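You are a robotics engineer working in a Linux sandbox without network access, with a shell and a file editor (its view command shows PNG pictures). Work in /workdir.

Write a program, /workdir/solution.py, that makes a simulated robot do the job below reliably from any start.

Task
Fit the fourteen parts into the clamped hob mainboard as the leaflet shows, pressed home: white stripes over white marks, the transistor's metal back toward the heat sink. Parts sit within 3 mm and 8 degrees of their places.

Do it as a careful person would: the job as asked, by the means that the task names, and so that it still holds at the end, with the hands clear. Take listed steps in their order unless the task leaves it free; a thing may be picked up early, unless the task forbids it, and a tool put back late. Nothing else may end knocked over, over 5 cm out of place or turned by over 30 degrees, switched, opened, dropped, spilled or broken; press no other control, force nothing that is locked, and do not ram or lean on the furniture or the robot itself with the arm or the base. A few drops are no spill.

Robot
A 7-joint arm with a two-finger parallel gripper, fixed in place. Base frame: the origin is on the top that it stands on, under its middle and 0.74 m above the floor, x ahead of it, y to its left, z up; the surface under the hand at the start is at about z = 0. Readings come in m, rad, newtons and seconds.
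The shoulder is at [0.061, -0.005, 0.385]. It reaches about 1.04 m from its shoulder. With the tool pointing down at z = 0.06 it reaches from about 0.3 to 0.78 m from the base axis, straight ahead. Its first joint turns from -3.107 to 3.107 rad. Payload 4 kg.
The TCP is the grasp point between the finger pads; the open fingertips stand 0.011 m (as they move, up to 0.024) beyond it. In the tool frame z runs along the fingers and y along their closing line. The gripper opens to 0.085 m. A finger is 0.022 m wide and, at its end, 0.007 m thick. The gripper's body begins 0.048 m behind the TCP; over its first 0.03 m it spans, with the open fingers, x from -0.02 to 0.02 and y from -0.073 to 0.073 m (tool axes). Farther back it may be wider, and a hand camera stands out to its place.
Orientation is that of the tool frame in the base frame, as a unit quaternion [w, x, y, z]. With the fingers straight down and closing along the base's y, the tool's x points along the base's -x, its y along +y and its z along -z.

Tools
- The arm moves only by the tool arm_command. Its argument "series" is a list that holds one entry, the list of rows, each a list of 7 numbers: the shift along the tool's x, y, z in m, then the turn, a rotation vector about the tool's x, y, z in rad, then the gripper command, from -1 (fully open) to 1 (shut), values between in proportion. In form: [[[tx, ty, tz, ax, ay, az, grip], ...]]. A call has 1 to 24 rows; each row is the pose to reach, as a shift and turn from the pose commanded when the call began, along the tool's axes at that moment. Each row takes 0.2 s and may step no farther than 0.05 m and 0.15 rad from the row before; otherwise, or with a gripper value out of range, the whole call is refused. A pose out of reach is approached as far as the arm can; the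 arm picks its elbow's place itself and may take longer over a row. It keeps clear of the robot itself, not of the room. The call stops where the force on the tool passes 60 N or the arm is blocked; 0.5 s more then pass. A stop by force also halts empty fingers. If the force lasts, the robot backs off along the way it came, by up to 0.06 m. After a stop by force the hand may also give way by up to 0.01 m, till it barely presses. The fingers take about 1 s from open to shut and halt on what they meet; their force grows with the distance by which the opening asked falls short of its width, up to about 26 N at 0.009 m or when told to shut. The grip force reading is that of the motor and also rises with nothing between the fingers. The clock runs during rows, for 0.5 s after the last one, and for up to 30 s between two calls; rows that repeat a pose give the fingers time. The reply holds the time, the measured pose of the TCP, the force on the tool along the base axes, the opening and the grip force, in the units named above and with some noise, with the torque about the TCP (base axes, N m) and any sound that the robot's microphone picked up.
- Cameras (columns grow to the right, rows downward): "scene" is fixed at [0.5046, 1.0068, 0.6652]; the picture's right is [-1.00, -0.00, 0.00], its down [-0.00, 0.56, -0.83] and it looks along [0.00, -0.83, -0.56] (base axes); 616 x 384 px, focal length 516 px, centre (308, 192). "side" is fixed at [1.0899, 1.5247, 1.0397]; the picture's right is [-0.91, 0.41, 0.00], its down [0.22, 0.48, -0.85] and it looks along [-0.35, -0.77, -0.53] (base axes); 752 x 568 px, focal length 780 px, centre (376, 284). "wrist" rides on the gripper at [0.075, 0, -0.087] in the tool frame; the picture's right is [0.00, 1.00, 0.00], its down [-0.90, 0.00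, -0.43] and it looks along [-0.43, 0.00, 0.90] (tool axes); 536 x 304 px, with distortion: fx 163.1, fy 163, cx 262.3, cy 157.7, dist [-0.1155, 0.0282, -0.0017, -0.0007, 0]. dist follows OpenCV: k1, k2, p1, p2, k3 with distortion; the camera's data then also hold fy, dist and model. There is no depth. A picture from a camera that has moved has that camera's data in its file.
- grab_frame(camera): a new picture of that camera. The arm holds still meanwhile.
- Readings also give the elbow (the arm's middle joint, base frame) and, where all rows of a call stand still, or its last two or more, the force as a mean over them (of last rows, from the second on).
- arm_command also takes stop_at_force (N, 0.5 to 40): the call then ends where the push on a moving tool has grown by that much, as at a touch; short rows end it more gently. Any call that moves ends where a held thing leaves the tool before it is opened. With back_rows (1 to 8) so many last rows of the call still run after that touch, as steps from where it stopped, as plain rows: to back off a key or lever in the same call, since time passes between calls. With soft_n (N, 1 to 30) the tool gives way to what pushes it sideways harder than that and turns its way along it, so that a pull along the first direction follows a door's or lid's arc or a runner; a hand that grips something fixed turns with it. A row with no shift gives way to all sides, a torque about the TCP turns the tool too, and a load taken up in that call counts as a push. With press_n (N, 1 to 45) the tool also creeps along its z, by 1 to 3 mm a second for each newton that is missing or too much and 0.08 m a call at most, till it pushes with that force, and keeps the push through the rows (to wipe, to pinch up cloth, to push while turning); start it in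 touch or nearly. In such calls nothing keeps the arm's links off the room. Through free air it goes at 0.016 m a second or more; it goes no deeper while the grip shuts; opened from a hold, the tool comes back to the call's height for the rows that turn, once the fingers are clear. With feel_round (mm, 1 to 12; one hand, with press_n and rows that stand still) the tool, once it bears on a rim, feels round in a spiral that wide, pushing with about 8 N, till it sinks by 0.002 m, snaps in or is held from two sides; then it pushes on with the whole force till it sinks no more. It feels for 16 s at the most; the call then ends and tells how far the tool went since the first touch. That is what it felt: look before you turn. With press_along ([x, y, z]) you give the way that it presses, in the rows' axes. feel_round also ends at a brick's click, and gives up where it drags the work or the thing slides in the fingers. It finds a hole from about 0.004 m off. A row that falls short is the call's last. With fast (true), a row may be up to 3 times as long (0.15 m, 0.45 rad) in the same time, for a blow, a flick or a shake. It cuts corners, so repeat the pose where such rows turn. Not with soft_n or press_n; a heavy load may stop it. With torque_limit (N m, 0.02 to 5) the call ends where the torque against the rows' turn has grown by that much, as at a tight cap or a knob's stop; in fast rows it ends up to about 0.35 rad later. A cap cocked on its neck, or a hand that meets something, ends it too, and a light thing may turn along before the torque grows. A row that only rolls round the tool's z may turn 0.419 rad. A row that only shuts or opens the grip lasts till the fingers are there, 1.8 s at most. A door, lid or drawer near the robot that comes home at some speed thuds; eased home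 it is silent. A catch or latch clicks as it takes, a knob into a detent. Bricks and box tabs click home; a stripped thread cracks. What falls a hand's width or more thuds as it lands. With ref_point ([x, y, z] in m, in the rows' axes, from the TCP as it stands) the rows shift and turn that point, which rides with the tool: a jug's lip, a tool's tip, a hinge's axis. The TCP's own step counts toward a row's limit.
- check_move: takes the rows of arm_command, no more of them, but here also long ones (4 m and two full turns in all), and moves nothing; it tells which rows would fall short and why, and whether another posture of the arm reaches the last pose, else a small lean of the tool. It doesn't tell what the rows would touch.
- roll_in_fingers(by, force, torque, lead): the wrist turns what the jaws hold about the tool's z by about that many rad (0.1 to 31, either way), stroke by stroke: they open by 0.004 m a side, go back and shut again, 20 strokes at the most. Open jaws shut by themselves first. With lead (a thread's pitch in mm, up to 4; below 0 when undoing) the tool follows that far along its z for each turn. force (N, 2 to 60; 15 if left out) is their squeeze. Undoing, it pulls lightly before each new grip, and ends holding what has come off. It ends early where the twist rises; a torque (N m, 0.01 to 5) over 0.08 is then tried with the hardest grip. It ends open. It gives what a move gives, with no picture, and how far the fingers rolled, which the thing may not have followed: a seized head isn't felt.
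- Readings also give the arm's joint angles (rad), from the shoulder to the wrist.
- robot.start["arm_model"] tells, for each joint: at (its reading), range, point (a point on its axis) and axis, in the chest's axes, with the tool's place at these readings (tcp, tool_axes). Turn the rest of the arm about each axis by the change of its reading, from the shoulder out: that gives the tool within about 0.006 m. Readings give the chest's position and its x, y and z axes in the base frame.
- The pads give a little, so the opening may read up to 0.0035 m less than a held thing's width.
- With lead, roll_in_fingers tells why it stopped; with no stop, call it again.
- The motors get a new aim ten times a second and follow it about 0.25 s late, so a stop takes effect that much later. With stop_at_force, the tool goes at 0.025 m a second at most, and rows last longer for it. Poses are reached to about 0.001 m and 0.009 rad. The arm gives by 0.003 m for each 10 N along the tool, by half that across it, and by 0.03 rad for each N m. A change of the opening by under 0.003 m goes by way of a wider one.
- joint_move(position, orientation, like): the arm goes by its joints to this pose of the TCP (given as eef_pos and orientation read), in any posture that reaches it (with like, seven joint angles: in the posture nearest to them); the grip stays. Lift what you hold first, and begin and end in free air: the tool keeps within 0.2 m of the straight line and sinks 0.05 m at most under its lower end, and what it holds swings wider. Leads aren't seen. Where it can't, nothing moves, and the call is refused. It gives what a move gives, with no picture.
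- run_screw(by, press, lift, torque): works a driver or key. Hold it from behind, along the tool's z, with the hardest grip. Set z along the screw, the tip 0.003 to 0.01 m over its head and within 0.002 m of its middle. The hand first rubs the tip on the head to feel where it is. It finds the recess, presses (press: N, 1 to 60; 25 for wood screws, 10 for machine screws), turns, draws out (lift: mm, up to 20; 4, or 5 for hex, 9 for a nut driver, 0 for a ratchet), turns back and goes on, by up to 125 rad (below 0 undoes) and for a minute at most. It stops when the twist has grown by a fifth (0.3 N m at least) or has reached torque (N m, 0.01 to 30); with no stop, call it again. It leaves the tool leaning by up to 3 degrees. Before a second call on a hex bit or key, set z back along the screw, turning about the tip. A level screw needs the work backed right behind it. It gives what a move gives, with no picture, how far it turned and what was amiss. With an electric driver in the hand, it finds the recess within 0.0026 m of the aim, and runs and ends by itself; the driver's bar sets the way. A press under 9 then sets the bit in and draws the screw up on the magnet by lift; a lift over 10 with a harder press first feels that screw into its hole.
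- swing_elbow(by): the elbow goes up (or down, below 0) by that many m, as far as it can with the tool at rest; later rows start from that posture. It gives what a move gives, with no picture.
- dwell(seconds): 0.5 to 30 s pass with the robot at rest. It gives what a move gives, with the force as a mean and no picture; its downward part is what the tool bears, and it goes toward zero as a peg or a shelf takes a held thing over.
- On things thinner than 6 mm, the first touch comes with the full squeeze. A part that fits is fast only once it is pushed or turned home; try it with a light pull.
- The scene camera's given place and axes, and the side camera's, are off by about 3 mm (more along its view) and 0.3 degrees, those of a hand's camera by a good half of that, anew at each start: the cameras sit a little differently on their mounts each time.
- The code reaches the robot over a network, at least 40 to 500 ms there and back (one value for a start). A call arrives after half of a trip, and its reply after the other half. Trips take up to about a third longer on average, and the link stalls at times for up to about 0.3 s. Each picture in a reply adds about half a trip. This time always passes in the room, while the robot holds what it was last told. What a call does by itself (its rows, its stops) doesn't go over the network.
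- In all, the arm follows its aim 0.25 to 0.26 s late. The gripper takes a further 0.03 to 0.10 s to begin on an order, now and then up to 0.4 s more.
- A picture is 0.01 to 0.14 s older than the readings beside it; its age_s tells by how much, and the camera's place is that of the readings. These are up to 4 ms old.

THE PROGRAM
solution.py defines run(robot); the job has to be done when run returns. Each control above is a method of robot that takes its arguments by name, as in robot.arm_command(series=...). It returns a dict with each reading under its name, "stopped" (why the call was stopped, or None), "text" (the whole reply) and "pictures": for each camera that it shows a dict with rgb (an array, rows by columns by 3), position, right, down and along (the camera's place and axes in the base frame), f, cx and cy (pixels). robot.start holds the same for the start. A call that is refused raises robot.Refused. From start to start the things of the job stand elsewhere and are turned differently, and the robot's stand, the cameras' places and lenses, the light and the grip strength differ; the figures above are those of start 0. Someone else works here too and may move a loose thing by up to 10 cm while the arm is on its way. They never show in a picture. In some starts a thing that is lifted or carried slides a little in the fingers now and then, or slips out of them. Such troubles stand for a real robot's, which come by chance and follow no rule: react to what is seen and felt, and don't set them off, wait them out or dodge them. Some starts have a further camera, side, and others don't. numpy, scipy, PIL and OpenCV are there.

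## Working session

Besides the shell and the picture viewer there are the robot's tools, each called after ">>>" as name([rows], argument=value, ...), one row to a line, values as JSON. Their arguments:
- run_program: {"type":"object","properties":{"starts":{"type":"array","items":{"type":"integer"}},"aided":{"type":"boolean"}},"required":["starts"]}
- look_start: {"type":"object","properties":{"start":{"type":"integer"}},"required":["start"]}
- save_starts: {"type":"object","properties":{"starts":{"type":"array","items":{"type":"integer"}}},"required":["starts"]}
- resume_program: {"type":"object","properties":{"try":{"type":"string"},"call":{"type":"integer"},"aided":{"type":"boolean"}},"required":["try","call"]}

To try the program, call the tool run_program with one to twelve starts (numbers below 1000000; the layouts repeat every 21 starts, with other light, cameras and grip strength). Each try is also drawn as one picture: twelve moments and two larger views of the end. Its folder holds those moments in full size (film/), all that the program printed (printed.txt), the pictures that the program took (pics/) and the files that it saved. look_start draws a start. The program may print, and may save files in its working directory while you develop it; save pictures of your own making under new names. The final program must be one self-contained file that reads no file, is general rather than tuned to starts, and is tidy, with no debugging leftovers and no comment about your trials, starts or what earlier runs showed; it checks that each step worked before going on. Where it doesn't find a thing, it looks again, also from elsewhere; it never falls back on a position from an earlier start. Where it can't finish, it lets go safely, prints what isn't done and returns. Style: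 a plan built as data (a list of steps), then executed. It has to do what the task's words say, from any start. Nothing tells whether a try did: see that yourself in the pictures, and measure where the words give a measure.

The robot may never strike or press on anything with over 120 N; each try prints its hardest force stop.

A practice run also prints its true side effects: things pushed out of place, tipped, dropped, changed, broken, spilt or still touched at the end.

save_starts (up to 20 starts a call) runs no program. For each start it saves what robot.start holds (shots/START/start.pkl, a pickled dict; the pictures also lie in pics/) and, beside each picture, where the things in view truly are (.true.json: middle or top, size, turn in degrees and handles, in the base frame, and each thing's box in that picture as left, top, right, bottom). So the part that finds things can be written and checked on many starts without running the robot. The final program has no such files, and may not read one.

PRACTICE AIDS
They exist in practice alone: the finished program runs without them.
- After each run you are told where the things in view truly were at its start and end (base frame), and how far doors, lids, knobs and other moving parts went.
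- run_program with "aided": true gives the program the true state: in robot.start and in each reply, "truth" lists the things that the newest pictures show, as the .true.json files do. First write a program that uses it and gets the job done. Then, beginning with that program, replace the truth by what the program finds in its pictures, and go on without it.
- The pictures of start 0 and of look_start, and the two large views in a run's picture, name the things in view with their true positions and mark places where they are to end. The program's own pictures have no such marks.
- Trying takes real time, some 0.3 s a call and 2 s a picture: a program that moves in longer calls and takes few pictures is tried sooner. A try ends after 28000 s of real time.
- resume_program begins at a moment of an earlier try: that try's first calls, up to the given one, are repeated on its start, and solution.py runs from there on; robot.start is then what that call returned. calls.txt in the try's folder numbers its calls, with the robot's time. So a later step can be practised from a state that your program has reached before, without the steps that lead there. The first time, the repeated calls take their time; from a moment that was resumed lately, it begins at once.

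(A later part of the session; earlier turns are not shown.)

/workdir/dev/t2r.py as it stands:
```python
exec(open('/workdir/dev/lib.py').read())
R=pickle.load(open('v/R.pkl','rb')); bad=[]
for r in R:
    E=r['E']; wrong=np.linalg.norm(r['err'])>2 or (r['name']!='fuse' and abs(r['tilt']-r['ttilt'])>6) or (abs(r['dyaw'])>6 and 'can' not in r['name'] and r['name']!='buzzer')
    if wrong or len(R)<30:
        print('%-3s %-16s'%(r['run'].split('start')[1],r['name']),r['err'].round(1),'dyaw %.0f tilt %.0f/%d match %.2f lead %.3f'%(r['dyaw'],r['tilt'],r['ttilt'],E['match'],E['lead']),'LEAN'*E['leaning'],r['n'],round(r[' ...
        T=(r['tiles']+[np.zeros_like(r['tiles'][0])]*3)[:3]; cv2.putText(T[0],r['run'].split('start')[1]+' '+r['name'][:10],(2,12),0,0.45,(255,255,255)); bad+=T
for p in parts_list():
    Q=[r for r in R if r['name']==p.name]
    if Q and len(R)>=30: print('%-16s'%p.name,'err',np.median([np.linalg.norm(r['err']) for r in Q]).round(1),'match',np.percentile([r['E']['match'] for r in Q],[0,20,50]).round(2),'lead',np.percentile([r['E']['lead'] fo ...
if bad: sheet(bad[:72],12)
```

```bash
cd /workdir && cat src/e_board.py src/f_sight.py
```

```text
# ---------------------------------------------------------------- pictures and the board

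TABLE_GREEN = np.array([78, 116, 100], np.float32)
PAINTS = {  # colour beside that green, and the spreads of hue and of brightness
    'table': ((60, 89, 76), 0.012, 0.55), 'pink': ((135, 92, 102), 0.02, 0.45), 'orange': ((142, 104, 42), 0.04, 0.4),
    'black': ((27, 27, 26), 0.045, 0.7), 'grey': ((80, 83, 84), 0.02, 0.55), 'white': ((135, 137, 130), 0.02, 0.55),
    'metal': ((80, 83, 77), 0.035, 0.6), 'brown': ((31, 24, 22), 0.04, 0.6), 'yellow': ((144, 123, 30), 0.05, 0.5),
    'copper': ((88, 60, 20), 0.09, 0.5), 'red': ((105, 35, 29), 0.08, 0.5), 'green': ((24, 62, 31), 0.07, 0.5),
    'brass': ((85, 68, 31), 0.07, 0.5), 'purple': ((68, 41, 94), 0.05, 0.5), 'blue': ((32, 54, 110), 0.06, 0.5),
}
STRAY = 0.15


def likeness(colours, paint):
    """How much likelier these colours are under this paint than any colour is; STRAY stands for all that it misses."""
    if paint not in PAINTS:
        return np.ones(colours.shape[:-1], np.float32)
    colour, hue, brightness = PAINTS[paint]
    level = np.maximum(colours @ unit(colour).astype(np.float32), 1)
    spread = hue + 1.2 / level
    misfit = ((colours ** 2).sum(-1) / level ** 2 - 1) / spread ** 2 + (np.log(level / np.linalg.norm(colour)) / brightness) ** 2
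    return STRAY + 0.15 / (spread ** 2 * brightness) / (1 + np.maximum(misfit, 0) / 5) ** 4


def contrast(likely, otherwise):
    return np.tanh(0.3 * np.log(likely / otherwise))


def white_balance(rgb):
    """The gains that bring the table in this picture to its standard green."""
    pixels = rgb.reshape(-1, 3).astype(np.float32)
    red, green, blue = pixels.T
    greenish = (green > 1.25 * red) & (green < 2 * red) & (green > 0.95 * blue) & (green < 1.5 * blue) & (green > 45)
    return TABLE_GREEN / np.median(pixels[greenish], 0) if greenish.sum() > 2000 else np.ones(3, np.float32)


@functools.lru_cache
def pixel_rays(shape, focal, centre, distortion):
    pixels = np.stack(np.meshgrid(np.arange(shape[1]), np.arange(shape[0])), -1).astype(float)
    matrix = np.array([[focal[0], 0, centre[0]], [0, focal[1], centre[1]], [0, 0, 1]])
    flat = cv2.undistortPointsIter(pixels.reshape(-1, 1, 2), matrix, np.array(distortion), None, None, (1, 30, 0))
    rays = np.dstack([flat.reshape(*shape, 2), np.ones(shape)])
    return (rays / np.linalg.norm(rays, axis=-1, keepdims=True)).astype(np.float32)


class Picture:
    def __init__(self, data, gains, hand=None):
        self.rgb, self.hand = (data['rgb'] * gains).astype(np.float32), [hand] if hand else []
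        axes = Rotation.from_matrix(np.stack([data['right'], data['down'], data['along']], 1)).as_matrix()
        self.given = self.pose = frame(axes, data['position'])
        self.focal, self.centre = (data['f'], data.get('fy', data['f'])), (data['cx'], data['cy'])
        self.distortion = tuple(map(float, data.get('dist', np.zeros(5))))
        self.rays = pixel_rays(self.rgb.shape[:2], self.focal, self.centre, self.distortion)

    def mounted(self, mount):
        """Correct the camera's given place by a shift and a turn in its own axes."""
        self.pose = self.given @ frame(turn(mount[3:]), mount[:3])
        return self

    def pixels(self, x, y, z):
        """The columns and rows of points given in the camera's axes."""
        ahead = (z > 0) & (x * x + y * y < 7 * z * z)
        x, y = (value / np.where(ahead, z, np.inf) for value in (x, y))
        k1, k2, p1, p2, k3 = self.distortion
        r2 = x * x + y * y
        gain = 1 + r2 * (k1 + r2 * (k2 + r2 * k3)) + 2 * (p1 * y + p2 * x)
        return (np.where(ahead, (x * gain + p2 * r2) * self.focal[0] + self.centre[0], -100),
                (y * gain + p1 * r2) * self.focal[1] + self.centre[1])

    def project(self, points):
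        return np.stack(self.pixels(*np.moveaxis(apply(inverse(self.pose), points), -1, 0)), -1)

    def sample(self, points, image=None):
        """The picture's values at a grid of points in the room; not a number where it doesn't show them."""
        pixels = self.project(points).astype(np.float32)
        values = cv2.remap(self.rgb if image is None else image.astype(np.float32), pixels, None, cv2.INTER_LINEAR)
        values[((pixels < 2) | (pixels > np.array(self.rgb.shape[1::-1]) - 3)).any(-1)] = np.nan
        return values

    def render(self, things, window=np.s_[:, :]):
        """The depths and the paints that the table, the hand and these things would show."""
        eye, rays = self.pose[:3, 3], self.rays[window] @ self.pose[:3, :3].T.astype(np.float32)
        shape, rays = rays.shape[:2], rays.reshape(-1, 3)
        depth = (eye[2] / np.maximum(-rays[:, 2], 0.01)).astype(np.float32)
        paints = np.where(rays[:, 2] < 0, 'table', 'any').astype('U6')
        for thing in [*things, *self.hand]:
            toward = apply(thing.pose, thing.centre) - eye
            reach = toward @ toward - thing.radius ** 2
            near = np.flatnonzero(rays @ toward > (np.sqrt(reach) if reach > 0 else -np.inf))
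            if len(near):
                hits = thing.cast(apply(inverse(thing.pose), eye), rays[near] @ thing.pose[:3, :3])
                first = hits.min(0) < depth[near]
                depth[near[first]] = hits.min(0)[first]
                paints[near[first]] = np.array([solid.paint for solid in thing.solids])[hits[:, first].argmin(0)]
        return depth.reshape(shape), paints.reshape(shape)


class Sheet:
    """A grid of cells on the x-y plane of a frame, centred on its origin."""

    def __init__(self, pose, size, cell):
        self.pose, self.cell = pose, cell
        self.count = np.round(np.array(size) / cell).astype(int)
        self.points = self.place(np.stack(np.meshgrid(*map(np.arange, self.count)), -1))

    def local(self, cells):
        return (np.asarray(cells) - (self.count - 1) / 2) * self.cell

    def place(self, cells):
        return self.local(cells) @ self.pose[:3, :2].T + self.pose[:3, 3]

    def cells(self, local):
        return np.asarray(local)[..., :2] / self.cell + (self.count - 1) / 2

    def peaks(self, votes, apart, count):
        """The highest votes and their cells, this far apart."""
        votes, found = votes.copy(), []
        for _ in range(count):
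            _, vote, _, cell = cv2.minMaxLoc(votes)
            found.append((vote, cell))
            cv2.circle(votes, cell, int(apart / self.cell), -1, -1)
        return found

    def rectangles(self, evidence, size, rim, yaws, count=1):
        """Rectangles of this size with the most evidence inside and the least on a rim round them: (vote, pose)."""
        votes, half = [], np.array(size) / 2
        reach = int((np.linalg.norm(half) + rim) / self.cell)
        grid = np.stack(np.meshgrid(*[np.arange(-reach, reach + 1) * self.cell] * 2), -1)
        for yaw in yaws:
            beyond = (np.abs(grid @ turn(yaw * Z)[:2, :2]) - half).max(-1)
            kernel = np.clip(-2 * beyond / self.cell, -1, 1) * (beyond < rim) * np.where(beyond < -rim, 0.3, 1)
            kernel = (kernel / np.abs(kernel).sum()).astype(np.float32)
            votes.append(cv2.filter2D(evidence.astype(np.float32), -1, kernel, borderType=cv2.BORDER_CONSTANT))
        best = np.argmax(votes, 0)
        return [(vote, frame(self.pose[:3, :3] @ turn(yaws[best[y, x]] * Z), self.place((x, y))))
                for vote, (x, y) in self.peaks(np.max(votes, 0), min(size), count)]


def find_rectangles(evidence, around, span, size, count=1, yaws=np.arange(-90, 90, 5) * DEG):
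    """Seek rectangles in the plane of a frame, roughly and then finely; the best come first."""
    sheet, found = Sheet(around, span, 5 * MM), []
    for _, pose in sheet.rectangles(evidence(sheet.points), size, 15 * MM, yaws, count):
        close = Sheet(pose, np.add(size, 0.06), MM)
        found += close.rectangles(evidence(close.points), size, 6 * MM, np.arange(-4, 4.1, 0.5) * DEG)
    return sorted(found, key=lambda item: -item[0])


def boards_in(picture, around, span):
    """Orange rectangles of the board's size, as (vote, pose), turned so that the white marks are in front."""
    def orange(points):
        red, green, blue = np.moveaxis(picture.sample(points), -1, 0)
        return np.where((red > green) & (green > 1.4 * blue) & (red > 45), 1, np.where(np.isnan(red), 0, -1))

    found = []
    for vote, pose in find_rectangles(orange, frame(at=(*around[:2], BOARD_TOP)), (span, span), BOARD_SIZE, 3):
        blue = np.nan_to_num(picture.sample(Sheet(pose, (0.216, 0.132), MM).points)[..., 2])
        backwards = blue[14:34, 130:172].mean() < blue[::-1, ::-1][14:34, 130:172].mean()
        found.append((vote, pose @ frame(turn(np.pi * backwards * Z))))
    return found


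def holes_in(picture, board, holes, loose):
    """The numbers and pixels of the board's holes that this picture shows."""
    sheet = Sheet(board, (0.24, 0.13), 0.25 * MM)
    red = np.nan_to_num(picture.sample(sheet.points)[..., 0])
    usable = cv2.blur((red > 0.3 * np.percentile(red, 80)).astype(np.float32), (33, 33)) > 0.9
    level = np.log(np.maximum(red, 5))
    spots = (cv2.GaussianBlur(level, (0, 0), 1.6) - cv2.GaussianBlur(level, (0, 0), 4.8)) * usable
    reach, best = 32 if loose else 6, (np.inf, None)
    for scale, yaw in lattice(np.linspace(0.95, 1.05, 13), np.linspace(-0.03, 0.03, 9)) if loose else [(1, 0)]:
        cells = sheet.cells(scale * holes @ turn(yaw * Z).T).round().astype(int)
        votes = sum(spots[y - reach:y + reach + 1, x - reach:x + reach + 1] for x, y in cells)
        if votes.min() < best[0]:
            best = votes.min(), cells + np.unravel_index(votes.argmin(), votes.shape)[::-1] - reach
    numbers, pixels = [], []
    offsets = np.stack(np.meshgrid(np.arange(-5, 6), np.arange(-5, 6)), -1)
    for number, (x, y) in enumerate(best[1]):
        window = spots[y - 5:y + 6, x - 5:x + 6]
        dx, dy = offsets.reshape(-1, 2)[window.argmin()]
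        x, y = x + dx, y + dy
        if max(abs(dx), abs(dy)) < 5 and window.min() < -0.025 and usable[y - 8:y + 9, x - 8:x + 9].all():
            weight = np.maximum(window.min() / 2 - spots[y - 5:y + 6, x - 5:x + 6], 0)
            numbers.append(number)
            pixels.append(picture.project(sheet.place((x, y) + np.tensordot(weight, offsets, 2) / weight.sum())))
    return np.array(numbers, int), np.reshape(pixels, (-1, 2))


def calibrate(pictures, board, holes):
    """The board's pose, the hand camera's mounting error, and the share of the holes that agree with them."""
    def unpack(values):
        return frame(turn(values[3] * Z), values[:3]), values[4:]

    def residuals(values):
        pose, mount = unpack(values)
        misses = [(picture.mounted(mount).project(apply(pose, holes[numbers])) - pixels).ravel()
                  for picture, (numbers, pixels) in zip(pictures, seen)]
        return np.concatenate([mount / [0.01, 0.01, 0.02, 0.015, 0.015, 0.015], [(values[2] - BOARD_TOP) / 0.003], *misses])

    values = np.r_[board[:3, 3], np.arctan2(board[1, 0], board[0, 0]), np.zeros(6)]
    for loose in (True, True, False):
        board, mount = unpack(values)
        seen = [holes_in(picture.mounted(mount), board, holes, loose) for picture in pictures]
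        values = least_squares(residuals, values, loss='soft_l1', f_scale=0.3, x_scale='jac').x
    misses = np.linalg.norm(residuals(values)[7:].reshape(-1, 2), axis=1)
    return *unpack(values), (misses < 0.7).sum() / (len(holes) * len(pictures))



# ---------------------------------------------------------------- finding a part's pose in pictures

def backdrop(colours, paints):
    """The likeness of these colours to the paints that are expected there or close by."""
    likely = np.zeros(paints.shape, np.float32)
    for paint in np.unique(paints):
        near = cv2.dilate((paints == paint).astype(np.uint8), np.ones((4, 4)))
        likely = np.maximum(likely, near * likeness(colours, paint) * (8 if paint == 'any' else 1))
    return likely + 2 * STRAY


class View:
    """What one picture says about a part near a place: for each of its paints, how much each pixel speaks for it."""

    def __init__(self, picture, part, place, others):
        self.picture, self.part, self.eye = picture, part, picture.pose[:3, 3]
        ball = picture.project(place + (part.radius + 15 * MM) * 0.85 * lattice(*[(-1, 0, 1)] * 3))
        self.low = np.maximum(ball[ball[:, 0] > -100].min(0).astype(int), 0)
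        high = ball.max(0).astype(int)
        window = np.s_[self.low[1]:high[1], self.low[0]:high[0]]
        self.depth, paints = picture.render(others, window)
        colours = picture.rgb[window]
        behind = backdrop(colours, paints)
        level = np.log(colours + 25)
        glint = cv2.morphologyEx(level.min(-1), cv2.MORPH_TOPHAT, cv2.getStructuringElement(cv2.MORPH_ELLIPSE, (7, 7)))
        glint = np.tanh((glint - 0.1) / 0.2)
        slope = np.sqrt(sum((np.gradient(level, axis=axis) ** 2).mean(-1) for axis in (0, 1)))
        edge = np.log(0.3 + slope / 0.06)
        marks = {'pin': 5 * glint, 'ridge': 3 * glint, 'edge': edge, 'print': 1 + edge, 'any': 0 * edge}
        layers = [marks[paint] if paint in marks else contrast(likeness(colours, paint), behind) for paint in part.paints]
        self.height = len(colours) + 2
        self.evidence = np.vstack([np.pad(layer, ((0, 2), (0, 0))) for layer in layers]).astype(np.float32)

    def shown(self, pose, surface):
        """The patches of the part's surface that it doesn't hide itself."""
        eye = apply(inverse(pose), self.eye).astype(np.float32)
        points, areas, paints = surface
        facing = np.flatnonzero(((eye - points) * areas).sum(1) > -0.1 * np.linalg.norm(eye) * np.linalg.norm(areas, axis=1))
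        rays = points[facing] + 0.03 * MM * areas[facing] / np.linalg.norm(areas[facing], axis=1, keepdims=True) - eye
        hits = self.part.cast(eye, rays).min(0)
        keep = facing[(hits > 0.999) | ((rays * areas[facing]).sum(1) > 0)]
        return points[keep].T, areas[keep].T, paints[keep]

    def tally(self, poses, shown):
        """For each pose and patch: the evidence at its pixel, and how many pixels it covers in plain sight."""
        points, areas, paints = shown
        local = (inverse(self.picture.pose) @ poses).astype(np.float32)
        x, y, z = np.moveaxis(local[:, :3, :3] @ points + local[:, :3, 3:], 1, 0)
        eyes = -np.einsum('kij,ki->kj', local[:, :3, :3], local[:, :3, 3])
        distance = np.sqrt(x * x + y * y + z * z)
        cover = np.maximum(eyes @ areas - (points * areas).sum(0), 0) / distance ** 3 * self.picture.focal[0] ** 2
        columns, rows = (np.float32(value - low) for value, low in zip(self.picture.pixels(x, y, z), self.low))
        cover *= cv2.remap(self.depth, columns, rows, cv2.INTER_NEAREST) > distance - 2 * MM
        return cv2.remap(self.evidence, columns, rows + np.float32(paints * self.height), cv2.INTER_LINEAR), cover


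def views_of(part, place, pictures, others, count):
    """Views from those pictures that show the place best."""
    def blur(picture):
        pixel = picture.project(place)
        if not (12 < pixel[0] < picture.rgb.shape[1] - 12 and 12 < pixel[1] < picture.rgb.shape[0] - 12):
            return np.inf
        x, y = pixel.astype(int)
        distance = np.linalg.norm(picture.pose[:3, 3] - place)
        depth = picture.render(others, np.s_[y - 4:y + 5:2, x - 4:x + 5:2])[0]
        return distance / picture.focal[0] if (depth > distance - 0.012).mean() > 0.5 else np.inf

    ranked = sorted(((blur(picture), i) for i, picture in enumerate(pictures)))
    return [View(pictures[i], part, place, others) for size, i in ranked[:count] if size < min(3 * ranked[0][0], 4 * MM)]


def resting(part, turns, places, level):
    """The part turned in these ways, with its middle over these places and its lowest point on this level."""
    poses = np.tile(np.eye(4), (len(turns), 1, 1))
    poses[:, :3, :3] = turns
    poses[:, :2, 3] = (places - turns @ part.middle)[:, :2]
    poses[:, 2, 3] = level - (turns[:, 2] @ part.hull.T).min(1)
    return poses


def climb(part, pose, views, surface, free, strides):
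    """Improve the pose on its level, tilting it or not; gives its score and the pose."""
    def scores(steps):
        spins, rolls = (Rotation.from_rotvec(way / part.radius).as_matrix() for way in (steps[:, 3:6], steps[:, 6:] * 3 * Z))
        poses = resting(part, spins @ pose[:3, :3] @ rolls, apply(pose, part.middle) + steps[:, :3], level)
        return poses, sum(np.einsum('kn,kn->k', *view.tally(poses, patches)) for view, patches in zip(views, shown))

    level = apply(pose, part.hull)[:, 2].min()
    for number, stride in enumerate(strides):
        if number % 4 == 0 or number == len(strides) - 1:
            shown = [view.shown(pose, surface) for view in views]
        axes = np.eye(7)[[0, 1, 5] + [3, 4] * free + [6] * bool(part.shape == 'can' and abs(pose[2, 2]) < 0.9)] * stride * MM
        _, (here, *around) = scores(np.vstack([0 * axes[:1], axes, -axes]))
        ahead, back = np.reshape(around, (2, -1))
        best = np.clip((ahead - back) / 2 / np.maximum(2 * here - ahead - back, np.abs(ahead - back).max() / 3 + 1e-6), -1.5, 1.5)
        poses, values = scores(np.outer((0, 0.5, 1, 2), best @ axes))
        pose = poses[values.argmax()]
    return values.max(), pose


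def difference(part, A, B):
    """The angle between two poses, but for turns that leave the part as it was."""
    if part.shape == 'rod':
        return np.arccos(min(abs(A[:3, 0] @ B[:3, 0]), 1))
    relative = A[:3, :3].T @ B[:3, :3]
    return min(np.arccos(np.clip((np.trace(turn(angle * DEG * Z) @ relative) - 1) / 2, -1, 1)) for angle in part.turns)


def lean_of(part, pose):
    """By how much the pose is off the nearest way of lying on a level surface."""
    up = pose[2, :3]
    if part.shape == 'rod':
        return np.arcsin(min(abs(up[0]), 1))
    if part.shape == 'can':
        return min(abs(np.arccos(np.clip(up[2], -1, 1)) - np.arccos(rest[2])) for rest in part.rests)
    return np.arccos(min(1, max(turn(angle * DEG * Z) @ rest @ up for rest in part.rests for angle in part.turns)))


def distinct(part, found, count, angle=25 * DEG):
    """The best of these (score, pose, free) that differ from one another."""
    kept = []
    for item in sorted(found, key=lambda item: -item[0]):
        if len(kept) < count and all(difference(part, item[1], other[1]) > angle or item[2] != other[2] for other in kept):
            kept.append(item)
    return kept


def seeds(part, place, levels, leaning):
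    """Ways in which the part may rest or lean near the place, as (pose, free)."""
    found = []
    for level, up in itertools.product(levels, part.rests):
        span = 180 if part.shape == 'rod' or abs(up[2]) > 0.99 and 180 in part.turns else 360
        turns = np.array([turn(yaw * DEG * Z) @ swing(up, Z) for yaw in range(0, span, 30)])
        for sunk in (0, PIN) if up[2] > 0.99 and level > PIN and len(part.pins) else (0,):
            found += [(pose, False) for pose in resting(part, turns, place, level - sunk)]
    turns = Rotation.random(150, random_state=0).as_matrix()
    return found + [(pose, True) for pose in resting(part, turns, place, min(levels)) if leaning]


@dataclass
class Estimate:
    pose: np.ndarray
    score: float
    match: float
    lead: float
    leaning: bool


def estimate(part, place, views, levels, obstacles, thorough=True):
    """The pose that explains the views best, the share of it that matches, and its lead over other poses."""
    def improve(items, surface, strides, count):
        better = []
        for _, pose, free in items:
            score, pose = climb(part, pose, views, surface, free, strides)
            room = obstacles.distances(apply(pose, part.skin[part.skin[:, 2] >= 0])).min(initial=1)
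            doubt = 0.02 * max(-room / MM - 2.5, 0) + free * (0.04 + min(0.03 * max(room / MM - 2, 0), 0.15))
            if not free or lean_of(part, pose) > 6 * DEG:
                better.append((score - doubt * abs(score), pose, free))
        return distinct(part, better, count)

    starts = seeds(part, place, levels, thorough and obstacles.distances(place[None]).min() < part.radius + 8 * MM)
    found = sorted(((*climb(part, pose, views[:3], part.coarse, False, (3,)), free) for pose, free in starts), key=lambda item: -item[0])
    level, leaning = (distinct(part, [item for item in found if item[2] == free], count, 15 * DEG)
                      for free, count in ((False, 30 if thorough else 8), (True, 14)))
    found = improve(level + leaning, part.coarse, (3, 2, 2, 1), 12 if thorough else 2)
    hops = [(0, pose @ frame(at=X * way * part.size[0] / 12), free) for _, pose, free in found[:2] for way in (-1, 1)]
    found = improve(found + hops * ('ridge' in part.paints), part.fine, (1.5, 1, 1, 0.5, 0.5), 6)
    if thorough:
        found = improve(found + [(0, pose, True) for _, pose, free in found[:2] if not free], part.fine, (1, 1, 0.7, 0.5, 0.3, 0.3), 8)
    score, pose, free = found[0]
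    cover = sum(view.tally(pose[None], view.shown(pose, part.fine))[1].sum() for view in views)
    rival = max([other[0] for other in found if difference(part, pose, other[1]) > 25 * DEG], default=0)
    return Estimate(pose, score, score / (cover + 1), (score - rival) / (cover + 1), free)
```

```bash
cd /workdir && cat dev/lib.py dev/dbg.py dev/x2.py dev/t1.py dev/t2.py
```

```text
import sys,pickle,glob,time,os
os.environ['OPENBLAS_NUM_THREADS']='1'; os.environ['OMP_NUM_THREADS']='1'
for f in sorted(glob.glob('/workdir/src/[a-g]_*.py')): exec(compile(open(f).read(),f,'exec'))
cv2.setNumThreads(1)
np.set_printoptions(precision=4,suppress=True,linewidth=200,legacy='1.25')
exec([l for l in open('/workdir/dev/dbg.py') if l.startswith('TN')][0])
def debug(*a): pass
RUNS=sorted(glob.glob('/workdir/runs/00[89]_*'),key=lambda r:int(r.split('start')[1])%21)
def load(run):
    L=pickle.load(open(run+'/log.pkl','rb')); gains=white_balance(np.vstack([e['pic']['rgb'] for e in L[:2]]))
    for e in L: e['P']=Picture(e['pic'],gains,Thing(hand_solids(e['width']),e['tool']))
    return L
def truth_of(L,name,i):
    for e in L[i::-1]+L[i:]:
        for t in e['truth']:
            if t['name']==name: return t
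def scenery(L,board):
    out=[Thing(board_solids(),board)]; seen=[]
    for e in L:
        for t in e['truth']:
            if 'pink' in t['name'] and not any(np.linalg.norm(np.subtract(t['centre'],s))<0.05 for s in seen):
                seen.append(t['centre']); out.append(Thing([block('pink',190,146,0,14)],frame(turn(t['yaw']*DEG*Z),(*t['centre'][:2],board[2,3]-0.02))))
            if t['name']=='leaflet' and abs(apply(inverse(board),t['centre'])[0])<0.2 and not any(np.linalg.norm(np.subtract(t['centre'],s))<0.05 for s in seen):
                seen.append(t['centre']); out.append(Thing([Solid('any',[(-96,0),(96,0),(39,265)],-210,210,0)],frame(turn(t['yaw']*DEG*Z),(*t['centre'][:2],board[2,3]-0.02))))
    return out
def overlay(P,part,pose,size=200,others=[]):
    c=apply(pose,part.centre); v=c-P.pose[:3,3]; z=unit(v); x=unit(np.cross(z,Z)) if z[2]>-0.99 else unit(np.cross(z,X)); y=np.cross(z,x)
    s=Sheet(frame(np.stack([x,y,z],1),c),(2.6*part.radius,)*2,2.6*part.radius/size)
    im=np.clip(255*(np.nan_to_num(P.sample(s.points))/200).clip(0)**0.75,0,255).astype(np.uint8)
    eye=apply(inverse(pose),P.pose[:3,3]); h=part.cast(eye,apply(inverse(pose),s.points.reshape(-1,3))-eye)
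    lab=np.where(np.isfinite(h.min(0)),np.array([part.paints.index(q.paint) for q in part.solids])[h.argmin(0)]+1,0).reshape(size,size).astype(np.uint8)
    edge=(cv2.dilate(lab,np.ones((2,2)))!=cv2.erode(lab,np.ones((2,2)))); im[edge]=im[edge]*0.4+np.array([255,0,255])*0.6
    return im
def sheet(tiles,cols,name='v/a.png'):
    tiles=list(tiles)
    while len(tiles)%cols: tiles.append(np.zeros_like(tiles[0]))
    cv2.imwrite(name,np.vstack([np.hstack(tiles[i:i+cols]) for i in range(0,len(tiles),cols)])[...,::-1])
import pickle, time, sys
np.set_printoptions(precision=4,suppress=True,linewidth=200,legacy='1.25')
LOG=[]
DBG=open('debug.txt','w')
def debug(*a): print(*a,file=DBG,flush=True)
TN={'heat sink':'heat sink','transistor':'power transistor','rectifier':'rectifier module','black capacitor':'black film capacitor','ring choke':'ring choke','transformer':'small transformer','grey capacitor':'grey film capacitor','control card':'control card','relay':'white relay','yellow capacitor':'yellow film capacitor','fuse':'ceramic fuse','buzzer':'buzzer','purple can':'purple can capacitor','blue can':'blue can capacitor'}
def run(robot):
    arm=Arm(robot); kin=arm.kinematics; parts=parts_list(); T={t['name']:t for t in robot.start['truth']}
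    holes=np.vstack([p.pins+[*np.array(p.seat)*MM,0] for p in parts])
    camera=inverse(arm.pose)@Picture(robot.start['pictures']['wrist']).pose
    fixed=[(frame(at=(0.02,0.045,0.05)),np.array([0.11,0.18,0.055])),(frame(at=(0.06,0,0.25)),np.array([0.06,0.06,0.25])),(frame(at=(0,0,0.03)),np.array([0.11,0.11,0.03]))]
    def look(target,way,radius,dists,boxes,tag):
        ob=Obstacles(boxes,0.0); t=time.time()
        G=viewpoint(arm,camera,np.array(target),unit(way),radius,dists,ob); t=time.time()-t
        if G is None: debug('NO VIEW',tag); return None
        if not travel(arm,G,ob,LOOK_OPENING): debug('NO TRAVEL',tag); return None
        r=robot.grab_frame(camera='wrist'); d=r['pictures']['wrist']
        for x in r['truth']: T[x['name']]=x
        LOG.append(dict(pic=d,tag=tag,truth=r['truth'],tool=arm.pose.copy(),width=arm.width,time=arm.reply['time'],target=np.array(target)))
        debug(arm.reply['time'],'look',tag,round(t,2),round(np.linalg.norm(d['position']-target),3),(d['position']-apply(arm.pose,camera[:3,3]))*1000)
        return Picture(d,arm.pose,arm.width)
    c=sorted([x for cam in ('scene','wrist') for x in boards_in(Picture(robot.start['pictures'][cam]),(0.1,0),1.6,0.003)],key=lambda a:a[0])
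    board=c[0][1]; debug([round(x[0],3) for x in c],board)
    arm.move(shifted(arm.aim,Z*max(0,0.34-arm.aim[2,3])))
    pic=look(board[:3,3],Z,0.13,(0.45,),fixed+[(frame(),np.array([2,2,0.28]))][:0],'b0')
    c=boards_in(pic,board[:3,3],0.5,0.0015); board=c[0][1]; debug([round(x[0],3) for x in c],board)
    leaf=(board@frame(turn(-27*DEG*X),(-0.02,0.25,0.10)),np.array([0.28,0.06,0.2]))
    wall=(board@frame(at=(0,0.45,0.3)),np.array([2,0.08,0.5]))
    low=(frame(at=(0,0,0)),np.array([2,2,0.045]))
    rough=fixed+[leaf,wall,low]
    pics=[]
    for (u,v),way,d in (((0,0),Z,0.22),((-0.05,0),Z-0.3*Y,0.14),((0.05,0),Z+0.4*X,0.14),((0,0),Z-0.4*X+0.3*Y,0.15)):
        pics.append(look(apply(board,(u,v,0.03)),board[:3,:3]@way,0.05,(d-0.03,d,d+0.04),rough,'cal'))
    board,mount,share=calibrate([p for p in pics if p],board,holes); debug('CAL',board[:3,3],mount*1000,share); print('CAL',board[:3,3],mount*1000,share)
    for u,v in [(-0.14,-0.16),(-0.4,-0.16),(-0.4,0.14),(-0.14,0.1),(0.14,0.1),(0.4,0.14),(0.4,-0.12),(0.14,-0.14)]:
        look(apply(board,(u,v,0.03)),Z,0.09,(0.2,0.25,0.32),rough,'survey')
    t=T['leaflet']; R=turn(t['yaw']*DEG*Z)
    fixed+=[(frame(R,np.array(t['centre'])+R@[0,0.03,-0.03])@frame(turn(-27*DEG*X)),np.array([0.215,0.07,0.19])),wall,(board@frame(at=(0,0,-0.02)),np.array([0.127,0.075,0.02]))]
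    for n,dx in (('power transistor',0.062),('rectifier module',0.005)):
        t=T[n]; R=turn(t['yaw']*DEG*Z); fixed.append((frame(R,np.r_[t['centre'][:2],0]+R@[dx,0,0]),np.array([0.095,0.073,0.014])))
    def boxes(): 
        out=[]
        for p in parts:
            t=T.get(TN[p.name])
            if t is None: continue
            sz=np.array(t['size']); h=t['foot_top_z'][1]/2
            out.append((frame(turn(t['yaw']*DEG*Z),(*t['centre'][:2],h)),np.array([sz[0]/2,(sz[1] if t['tilt']<15 else sz[2])/2,h])))
        return out
    todo=[p for p in parts if TN[p.name] in T]
    while todo:
        p=min(todo,key=lambda p:np.linalg.norm(T[TN[p.name]]['centre']-arm.aim[:3,3])); todo.remove(p)
        for k in range(3):
            t=T[TN[p.name]]; side=turn(t['yaw']*DEG*Z)@Y
            look(t['centre'],[Z,side+0.8*Z,-side+0.8*Z][k],np.linalg.norm(t['size'])/2,(0.065,0.08,0.1,0.125,0.16,0.2,0.26),fixed+boxes(),p.name)
    pickle.dump(LOG,open('log.pkl','wb')); pickle.dump((board,mount),open('cal.pkl','wb'))
exec(open('/workdir/dev/lib.py').read())
B=pickle.load(open('dev/boards.pkl','rb'))
holes=np.vstack([p.pins+p.seat for p in parts_list()])
for s in range(40):
    st=pickle.load(open(f'shots/{s}/start.pkl','rb')); d=st['pictures']['scene']; t=time.time()
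    c=boards_in(Picture(d,white_balance(d['rgb'])),(0.1,0),1.6); b=B[s%21]
    print(s,[round(v,2) for v,_ in c],((c[0][1][:2,3]-b[:2])*1000).round(),round(np.arctan2(c[0][1][1,0],c[0][1][0,0])/DEG),round(b[2],1),round(time.time()-t,1),end=' | ' if s%2==0 else '\n')
for run in RUNS:
    L=load(run); c=boards_in(L[0]['P'],L[0]['target'],0.5); t=time.time()
    board,mount,share=calibrate([e['P'] for e in L[1:5]],c[0][1],holes)
    print(run[-8:],[round(v,2) for v,_ in c],(c[0][1][:3,3]-board[:3,3])*1000,board[2,3].round(4),(mount*1000).round(1),round(share,2))
    pickle.dump((board,mount),open(run+'/cal.pkl','wb'))
exec(open('/workdir/dev/lib.py').read())
from multiprocessing import Pool
names=sys.argv[2].split(',') if len(sys.argv)>2 else None
def one(run):
    L=load(run); board,mount=pickle.load(open(run+'/cal.pkl','rb'))
    for e in L: e['P'].mounted(mount)
    S=scenery(L,board); parts=parts_list(); rng=np.random.default_rng(0); out=[]
    try: old=pickle.load(open(run+'/est.pkl','rb'))
    except Exception: old={}
    for p in parts:
        if p.name in old: p.pose=old[p.name]
    for p in parts:
        if names and not any(n in p.name for n in names): continue
        idx=[i for i,e in enumerate(L) if e['tag']==p.name]
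        if not idx: continue
        t=truth_of(L,TN[p.name],idx[-1]); idx=[i for i in idx if np.allclose(truth_of(L,TN[p.name],i)['centre'],t['centre'],atol=0.002)]
        place=np.array(t['centre'])+rng.normal(0,0.0015,3); t0=time.time()
        others=S+[q for q in parts if q is not p and q.pose is not None]
        views=views_of(p,place,[L[i]['P'] for i in idx],others,4)
        if not views: print(run,p.name,'no views'); continue
        f=t['foot_top_z'][0]; levels=[board[2,3]-0.02+(0.0 if f<0.004 else FOAM_TOP if f<0.017 else 0.02)]
        E=estimate(p,place,views,levels,Obstacles([(q.pose@frame(at=q.middle),q.size/2) if isinstance(q,Part) else (q.pose@frame(at=q.centre),np.ptp(q.corners,axis=0)/2) if q is not S[0] else (q.pose@frame(at=(0,0,-0.011)),np.array([0.124,0.072,0.010])) for q in others],0)); p.pose=E.pose
        c=apply(E.pose,p.centre); tilt=np.arccos(np.clip(E.pose[2,2],-1,1))/DEG; yaw=np.arctan2(E.pose[1,0],E.pose[0,0])/DEG
        dy=(yaw-t['yaw']+180)%360-180
        if 180 in p.turns: dy=(dy+90)%180-90
        out.append(dict(run=run,name=p.name,err=(c-t['centre']-Z*(board[2,3]-0.02))*1000,dyaw=dy,tilt=tilt,ttilt=t['tilt'],E=vars(E),n=len(views),time=time.time()-t0,idx=idx,tiles=[overlay(L[i]['P'],p,E.pose,150) for i in idx]))
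        old[p.name]=E.pose
    pickle.dump(old,open(run+'/est.pkl','wb'))
    return out
runs=RUNS if sys.argv[1]=='all' else [r for r in RUNS if r.split('start')[1] in sys.argv[1].split(',')]
with Pool(2) as pool: R=sum(pool.map(one,runs,1),[])
pickle.dump(R,open('v/R.pkl','wb')); exec(open('dev/t2r.py').read())
```

```bash
cd /workdir && cat dev/x1.py
```

```text
import pickle, time, sys
np.set_printoptions(precision=4,suppress=True,linewidth=160)
LOG=[]
TN={'heat sink':'heat sink','transistor':'power transistor','rectifier':'rectifier module','black capacitor':'black film capacitor','ring choke':'ring choke','transformer':'small transformer','grey capacitor':'grey film capacitor','control card':'control card','relay':'white relay','yellow capacitor':'yellow film capacitor','fuse':'ceramic fuse','buzzer':'buzzer','purple can':'purple can capacitor','blue can':'blue can capacitor'}
CAMERA=frame(CAM_R,CAM_P)
class Job:
    def __init__(s,robot):
        s.robot=robot; s.arm=Arm(robot); s.kin=s.arm.kinematics; s.parts=parts_list(); s.T={t['name']:t for t in robot.start['truth']}
        s.fixed=[(frame(at=(0.02,0.045,0.05)),np.array([0.11,0.18,0.055])),(frame(at=(0.06,0,0.25)),np.array([0.06,0.06,0.25])),(frame(at=(0,0,0.03)),np.array([0.11,0.11,0.03]))]
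        s.held=None
    def say(s,*a): print('%6.1f'%s.arm.reply['time'],*a,flush=True)
    def snap(s,tag,cam='wrist'):
        r=s.robot.grab_frame(camera=cam); pic=r['pictures'][cam]
        for t in r.get('truth',[]): s.T[t['name']]=t
        LOG.append(dict(pic=pic,tag=tag,truth=r.get('truth'),tool=s.arm.pose.copy(),width=s.arm.width,time=s.arm.reply['time']))
        return pic
    def obstacles(s,skip=None):
        return Obstacles(s.fixed+[(p.pose@frame(at=p.middle),p.size/2) for p in s.parts if p.pose is not None and p is not skip],0.0)
    def route(s,goal,joints,ob,points,margin):
        arm,kin=s.arm,s.kin
        def clear(T):
            while ob.clearance(apply(T,points),margin+0.001)<margin and T[2,3]<0.5: T=shifted(T,0.01*Z)
            return T
        a,b=kin.bearing(arm.aim),kin.bearing(goal)
        n=int(max(3,np.abs(joints-arm.joints).max()/0.15,gap(arm.aim,goal)[0]/0.025))
        def rel(q):
            T=kin.forward(q)[0]; return turn(-kin.bearing(T)[0]*Z)@T[:3,:3]
        ea=turn_vector(rel(arm.joints).T@turn(-a[0]*Z)@arm.aim[:3,:3]); eb=turn_vector(rel(joints).T@turn(-b[0]*Z)@goal[:3,:3])
        path=[]
        for t in np.linspace(0,1,n+1):
            c=a+t*(b-a); T=kin.pose(c); T[:3,:3]=turn(c[0]*Z)@rel(arm.joints+t*(joints-arm.joints))@turn(ea+t*(eb-ea))
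            path.append(clear(T))
        z=np.array([T[2,3] for T in path])
        for i,T in enumerate(path): T[2,3]=(z-0.02*np.maximum(np.abs(np.arange(n+1)-i)-2,0)).max()
        rows=arm.line(arm.aim,path[0],0.03) if path[0][2,3]>arm.aim[2,3]+0.002 else []
        last=path[0] if rows else arm.aim
        for i in range(1,n+1):
            if i<n:
                d,an=gap(last,path[i+1])
                if d<0.045 and an<0.14: continue
            rows+=arm.line(last,path[i]); last=path[i]
        if last[2,3]>goal[2,3]+0.002: rows+=[last]+arm.line(last,goal,0.025)
        return rows+[goal]
    def go(s,goal,width=None,margin=0.02,skip=None):
        arm,kin=s.arm,s.kin
        ob=s.obstacles(s.held[0] if s.held else skip)
        pts=np.vstack([HAND,finger_points(arm.width),finger_points(width or arm.width)]+([apply(s.held[1],s.held[0].skin)] if s.held else []))
        grip=arm.grip if width is None else float(np.clip(1-2*width/STROKE,-1,1))
        for attempt in range(2):
            opts=sorted(kin.postures(goal),key=lambda a:np.linalg.norm(a[1]-arm.joints)-6*a[0])
            if not opts: s.say('no posture'); return False
            tried=[]
            for e,q in opts:
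                if any(np.abs(q-t).max()<1.5 for t in tried): continue
                tried.append(q)
                rows=s.route(goal,q,ob,pts,margin)
                if not arm.can_follow(rows): s.say('  check failed',arm.joints,q,s.robot.check_move(series=[arm.rows([rows[i] for i in np.unique(np.linspace(0,len(rows)-1,24).round().astype(int))],[0]*24)])['text']); continue
                q0=arm.joints
                ok=arm.follow(rows,[grip]*len(rows))
                print('GO',len(rows),ok,q0.round(2),q.round(2),arm.joints.round(2),np.round(gap(arm.pose,goal),4))
                if ok and gap(arm.pose,goal)[0]<0.005: return True
                s.say('  go failed',arm.reply['text'][:200]); break
            up=shifted(arm.aim,Z*max(0,0.2-arm.aim[2,3])); arm.move(up)
            hi=shifted(goal,Z*max(0,0.2-goal[2,3])); P=kin.postures(hi)
            s.say('  jump',arm.jump(hi,P[0][1]) if P else None)
        return False
    def look(s,target,dist,az,elev,tag):
        best=None; ob=s.obstacles()
        for da,de,dd in itertools.product((0,0.4,-0.4,0.8,-0.8,1.5,-1.5,3.1),(0,0.25),(0,0.03,0.07,0.12)):
          for tl in (0,0.3,-0.3):
            R=turn((az+da)*Z)@turn(tl*Y)@DOWNWARD
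            ray=R@CAM_R@turn((0.25+de)*X)@Z
            T=frame(R,target-ray*(dist+dd)-R@CAM_P)
            e=s.kin.ease(T)
            if e>0.1 and ob.shortfall(T,[s.arm.width],0.012,0.02)<=0:
                c=abs(da)+de+dd*15+abs(tl)*0.5-e
                if best is None or c<best[0]: best=(c,T)
        if best is None or not s.go(best[1]): return None
        s.arm.move(s.arm.aim,rest=0)
        return s.snap(tag)
    def truth_pose(s,p,pic=None):
        t=s.T[TN[p.name]]; R=turn(t['yaw']*DEG*Z); c=np.array(t['centre'])
        if p.shape=='rod': return frame(R,c-p.middle)
        off=(p.size[2]+PIN)/2-PIN
        if t['tilt']<20: return frame(R,c-R[:,2]*off)
        out=[]
        for sg in (1,-1):
            R2=R@turn(sg*np.pi/2*X); T=frame(R2,c-R2[:,2]*off); sc=0
            if pic is not None:
                P=apply(T,lattice(np.linspace(-.25,.25,3)*p.size[0],[sg*p.size[1]*0.3],[p.size[2]-0.002,p.size[2]-0.003]))
                px=project(adj(pic,s.mount),P).round().astype(int); col=pic['rgb'][px[:,1].clip(0,303),px[:,0].clip(0,535)].astype(float).mean(0)
                P=apply(T,lattice(np.linspace(-.25,.25,3)*p.size[0],[sg*p.size[1]*0.3],[0.008,0.01]))
                px=project(adj(pic,s.mount),P).round().astype(int); col0=pic['rgb'][px[:,1].clip(0,303),px[:,0].clip(0,535)].astype(float).mean(0)
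                sc=np.abs(col-col0).sum()
            out.append((sc,T))
        if pic is not None: s.say('  side scores',out[0][0],out[1][0])
        T=min(out,key=lambda a:a[0])[1]
        T[2,3]=t['foot_top_z'][0]+p.size[1]/2
        return T
    def seat(s,p,deg): return s.board@frame(turn(deg*DEG*Z),(p.seat[0]*MM,p.seat[1]*MM,(0.002 if p.shape=='rod' else 0)))
    def direct(s,p,pose,ob):
        best=None
        for axes,tilt in tool_axes(p,pose,(0,15,-15,-50,-56,-61)):
            if p.shape=='rod':
                if tilt: continue
            elif axes[2,2]>-np.cos(41*DEG): continue
            for deg in p.turns:
                seat=s.seat(p,deg)
                if p.shape=='rod': seat=seat@turned(np.eye(4),X*np.arctan2(pose[2,1],pose[2,2]),p.middle)
                rough=frame(axes,p.middle-0.02*axes[:,2])
                e=min(s.kin.ease(pose@rough),s.kin.ease(seat@rough),s.kin.ease(shifted(pose@rough,0.05*Z)),s.kin.ease(shifted(seat@rough,0.05*Z)))
                if e<0.05: continue
                g=best_grip(p,axes,[(pose,ob,0.004,0.0012),(seat,ob,0.002,0.0005)],1.5*MM)
                if g is None: continue
                sc=g.hold+2*e+7*(-axes[2,2] if p.shape!='rod' else 0)-(g.width>0.06)
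                if best is None or sc>best[0]: best=(sc,g,seat,tilt)
        return best
    def pick(s,p,g):
        arm=s.arm; T=p.pose@g.hand
        if not s.go(shifted(T,0.025*Z),min(g.width+0.008,STROKE),margin=0.012,skip=p): return False
        s.snap(p.name+' hover')
        ok=arm.move(T,step=0.006); arm.settle(T)
        s.say('  at grasp',ok,(arm.pose[:3,3]-T[:3,3])*1000,arm.force)
        arm.follow([arm.aim]*2,[1,1])
        s.say('  shut',arm.width,g.width,arm.reply['grasp_force'],arm.force,(arm.pose[:3,3]-T[:3,3])*1000)
        if abs(arm.width-g.width)>0.004:
            arm.open_to(g.width+0.008); arm.move(shifted(arm.aim,0.04*Z)); return False
        rel=inverse(g.hand); rel[:3,3]+=(T[:3,:3].T@(T[:3,3]-arm.pose[:3,3]))*[1,0,1]
        s.held=(p,rel)
        ok=arm.move(shifted(arm.aim,0.03*Z),step=0.01); s.say('  lifted',ok,arm.width,arm.stopped); s.snap(p.name+' lifted')
        return True
    def stage(s,p):
        ob=s.obstacles(p); best=None
        rest=p.pose.copy()
        for axes,tilt in tool_axes(p,p.pose,(0,15,-15,30,-30)):
            e=s.kin.ease(p.pose@frame(axes,p.middle-0.02*axes[:,2]))
            if e<0: continue
            g=best_grip(p,axes,[(p.pose,ob,0.003,0.001)],1.2*MM)
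            if g and (best is None or g.hold+2*e-abs(tilt)/30>best[0]): best=(g.hold+2*e-abs(tilt)/30,g)
        if best is None: return False
        g=best[1]; cands=[]
        for u,v,yaw in itertools.product(np.arange(-0.4,0.3,0.04),np.arange(-0.24,-0.1,0.03),np.arange(0,360,30)):
            c=apply(s.board,[u,v,0]); T=turned(p.pose,yaw*DEG*Z,p.pose[:3,3]); T[:2,3]=c[:2]; T[2,3]-=apply(T,p.skin)[:,2].min()
            e=s.kin.ease(T@g.hand)
            if e<0.2: continue
            d=-T[:3,2]; R=np.stack([d*0.5+Z*0.866,np.cross(d*0.866-Z*0.5,d*0.5+Z*0.866),d*0.866-Z*0.5],1) if abs(d[2])<0.5 else (T@g.hand)[:3,:3]
            e2=s.kin.ease(frame(R,T[:3,3]))
            if e2>0.2: cands.append((e+2*e2-np.hypot(u,v),T))
        cands.sort(key=lambda a:-a[0]); air=Obstacles([],-1); air.back,air.half=ob.back,ob.half
        n=0
        for sc,T in cands:
            if air.clearance(apply(T,p.skin),0.05)<0.04: continue
            n+=1
            if n>25: return False
            if s.direct(p,T,ob): break
        else: return False
        s.say('  stage to',T[:3,3])
        if not s.pick(p,g): return False
        H=T@inverse(s.held[1]); arm=s.arm
        if not s.go(shifted(H,0.02*Z),margin=0.015): return False
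        arm.move(shifted(H,0.003*Z),step=0.006,rest=0)
        arm.move(shifted(H,-0.003*Z),step=0.001,rest=0,stop_at_force=2.0); s.say('  down',arm.stopped,(arm.pose[:3,3]-H[:3,3])*1000,arm.force)
        arm.open_to(g.width+0.008); s.held=None; p.pose=T
        arm.move(shifted(arm.aim,0.03*Z),step=0.01,rest=0)
        return True
    def insert(s,p,g,seat):
        arm=s.arm; H=seat@inverse(s.held[1]); depth=PIN if len(p.pins) else 0.006
        if not s.go(shifted(H,(depth+0.02)*Z),margin=0.012): return False
        A=shifted(H,(depth+0.003)*Z+s.offset)
        arm.move(A,step=0.006); arm.settle(A); s.snap(p.name+' above')
        def rep(tag): s.say('  '+tag,(s.board[:3,:3].T@(arm.pose[:3,3]-H[:3,3])*1000).round(1),'F',(s.board[:3,:3].T@arm.force).round(1),'w',arm.width,'|',arm.reply['text'].split('time:')[0].replace('\n',' ')[:330],[k+':'+str(v) for k,v in arm.reply.items() if 'sound' in k or 'heard' in k])
        rep('above')
        arm.move(shifted(arm.aim,-(depth+0.005)*Z),step=0.001,rest=0,stop_at_force=2.5); rep('touch')
        s.snap(p.name+' touch')
        down=[float(x) for x in arm.aim[:3,:3].T@-Z]
        if s.mode==0 and len(p.pins):
            arm.follow([arm.aim]*3,press_n=20,feel_round=4,press_along=down); rep('feel')
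        else:
            arm.follow([arm.aim]*8,press_n=6,press_along=down); rep('press6')
            if arm.pose[2,3]-H[2,3]>0.004 and len(p.pins):
                down=[float(x) for x in arm.aim[:3,:3].T@-Z]
                arm.follow([arm.aim]*3,press_n=10,feel_round=3,press_along=down); rep('feel')
            for n in (10,16,25):
                down=[float(x) for x in arm.aim[:3,:3].T@-Z]
                arm.follow([arm.aim]*6,press_n=n,press_along=down); rep('press%d'%n)
        print(arm.reply['text'].replace('\n',' ; '))
        s.snap(p.name+' pressed')
        for k in range(4):
            if arm.force[2]<1.5 and k: break
            arm.move(shifted(arm.aim,Z*max(arm.force[2],1)/2500),rest=1); rep('ease')
        arm.move(shifted(arm.aim,Z*0.002),rest=1); rep('pull')
        arm.move(shifted(arm.aim,-Z*0.003),rest=1); rep('back')
        arm.open_to(g.width+0.005); s.held=None; p.pose=seat
        arm.move(shifted(arm.aim,0.04*Z),step=0.01); s.snap(p.name+' released')
        t=s.T[TN[p.name]]; s.say('  RESULT',p.name,(apply(inverse(s.board),t['centre'])*1000-[*p.seat,(p.size[2]/MM-6)/2]).round(1),'yaw',round(t['yaw']-s.byaw/DEG),'tilt',t['tilt'])
        return True
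def run(robot):
    J=Job(robot); arm=J.arm; kin=J.kin
    J.mode=int(robot.start['eef_pos'][0]>0.4); J.offset=np.zeros(3); print('MODE',J.mode)
    c=sorted([x for cam in ('scene','side') for x in board_blobs(robot.start['pictures'][cam],np.array([0.1,0,BOARD_Z]),1.6,0.003)],key=lambda a:a[0])
    b=c[0][1]; az=np.arctan2(b[1],b[0]-0.06)
    t=J.T['leaflet']; R=turn(t['yaw']*DEG*Z)
    J.fixed.append((frame(R,np.array(t['centre'])+R@[0,0.05,0])@frame(turn(-27*DEG*X)),np.array([0.215,0.06,0.16])))
    pic=J.look(b[:3],0.3,az,0,'b0'); b=board_side(pic,board_blobs(pic,b[:3],0.5,0.001)[0][1])
    pics=[J.look(b[:3],0.16,az+a,0,'cal') for a in (0,1.5,2.6,-1.5)]
    b,J.mount=calibrate([p for p in pics if p],b); print('board',b,J.mount); J.byaw=b[3]
    J.board=frame(turn(b[3]*Z),b[:3])
    J.fixed.append((J.board@frame(at=(0,0,-0.02)),np.array([0.127,0.075,0.0213])))
    for n,dx in (('power transistor',0.062),('rectifier module',0.005)):
        t=J.T[n]; R=turn(t['yaw']*DEG*Z); J.fixed.append((frame(R,np.r_[t['centre'][:2],0]+R@[dx,0,0]),np.array([0.095,0.073,0.014])))
    for p in J.parts:
        if TN[p.name] in J.T: p.pose=J.truth_pose(p)
    for p in J.parts:
      try:
        J.say('=====',p.name)
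        if p.pose is None: continue
        for k in range(3):
            c=apply(p.pose,p.middle); pic=J.look(c,0.12,kin.bearing(frame(at=c))[0],0,p.name+' look')
            p.pose=J.truth_pose(p,pic); t=time.time()
            d=J.direct(p,p.pose,J.obstacles(p)); J.say('  direct',d and (round(d[0],2),round(d[1].hold,2),d[1].width,d[3],d[1].hand[:3,3]),round(time.time()-t,2),J.T[TN[p.name]])
            if d:
                if J.pick(p,d[1]):
                    J.insert(p,d[1],d[2]); break
            elif not J.stage(p): J.say('  no staging'); break
        if J.held: J.say('still held'); break
      except Exception:
        import traceback; traceback.print_exc(file=sys.stdout); break
      finally:
        pickle.dump(LOG,open('log.pkl','wb'))
    print('\n'*3+'.'*1500)
```

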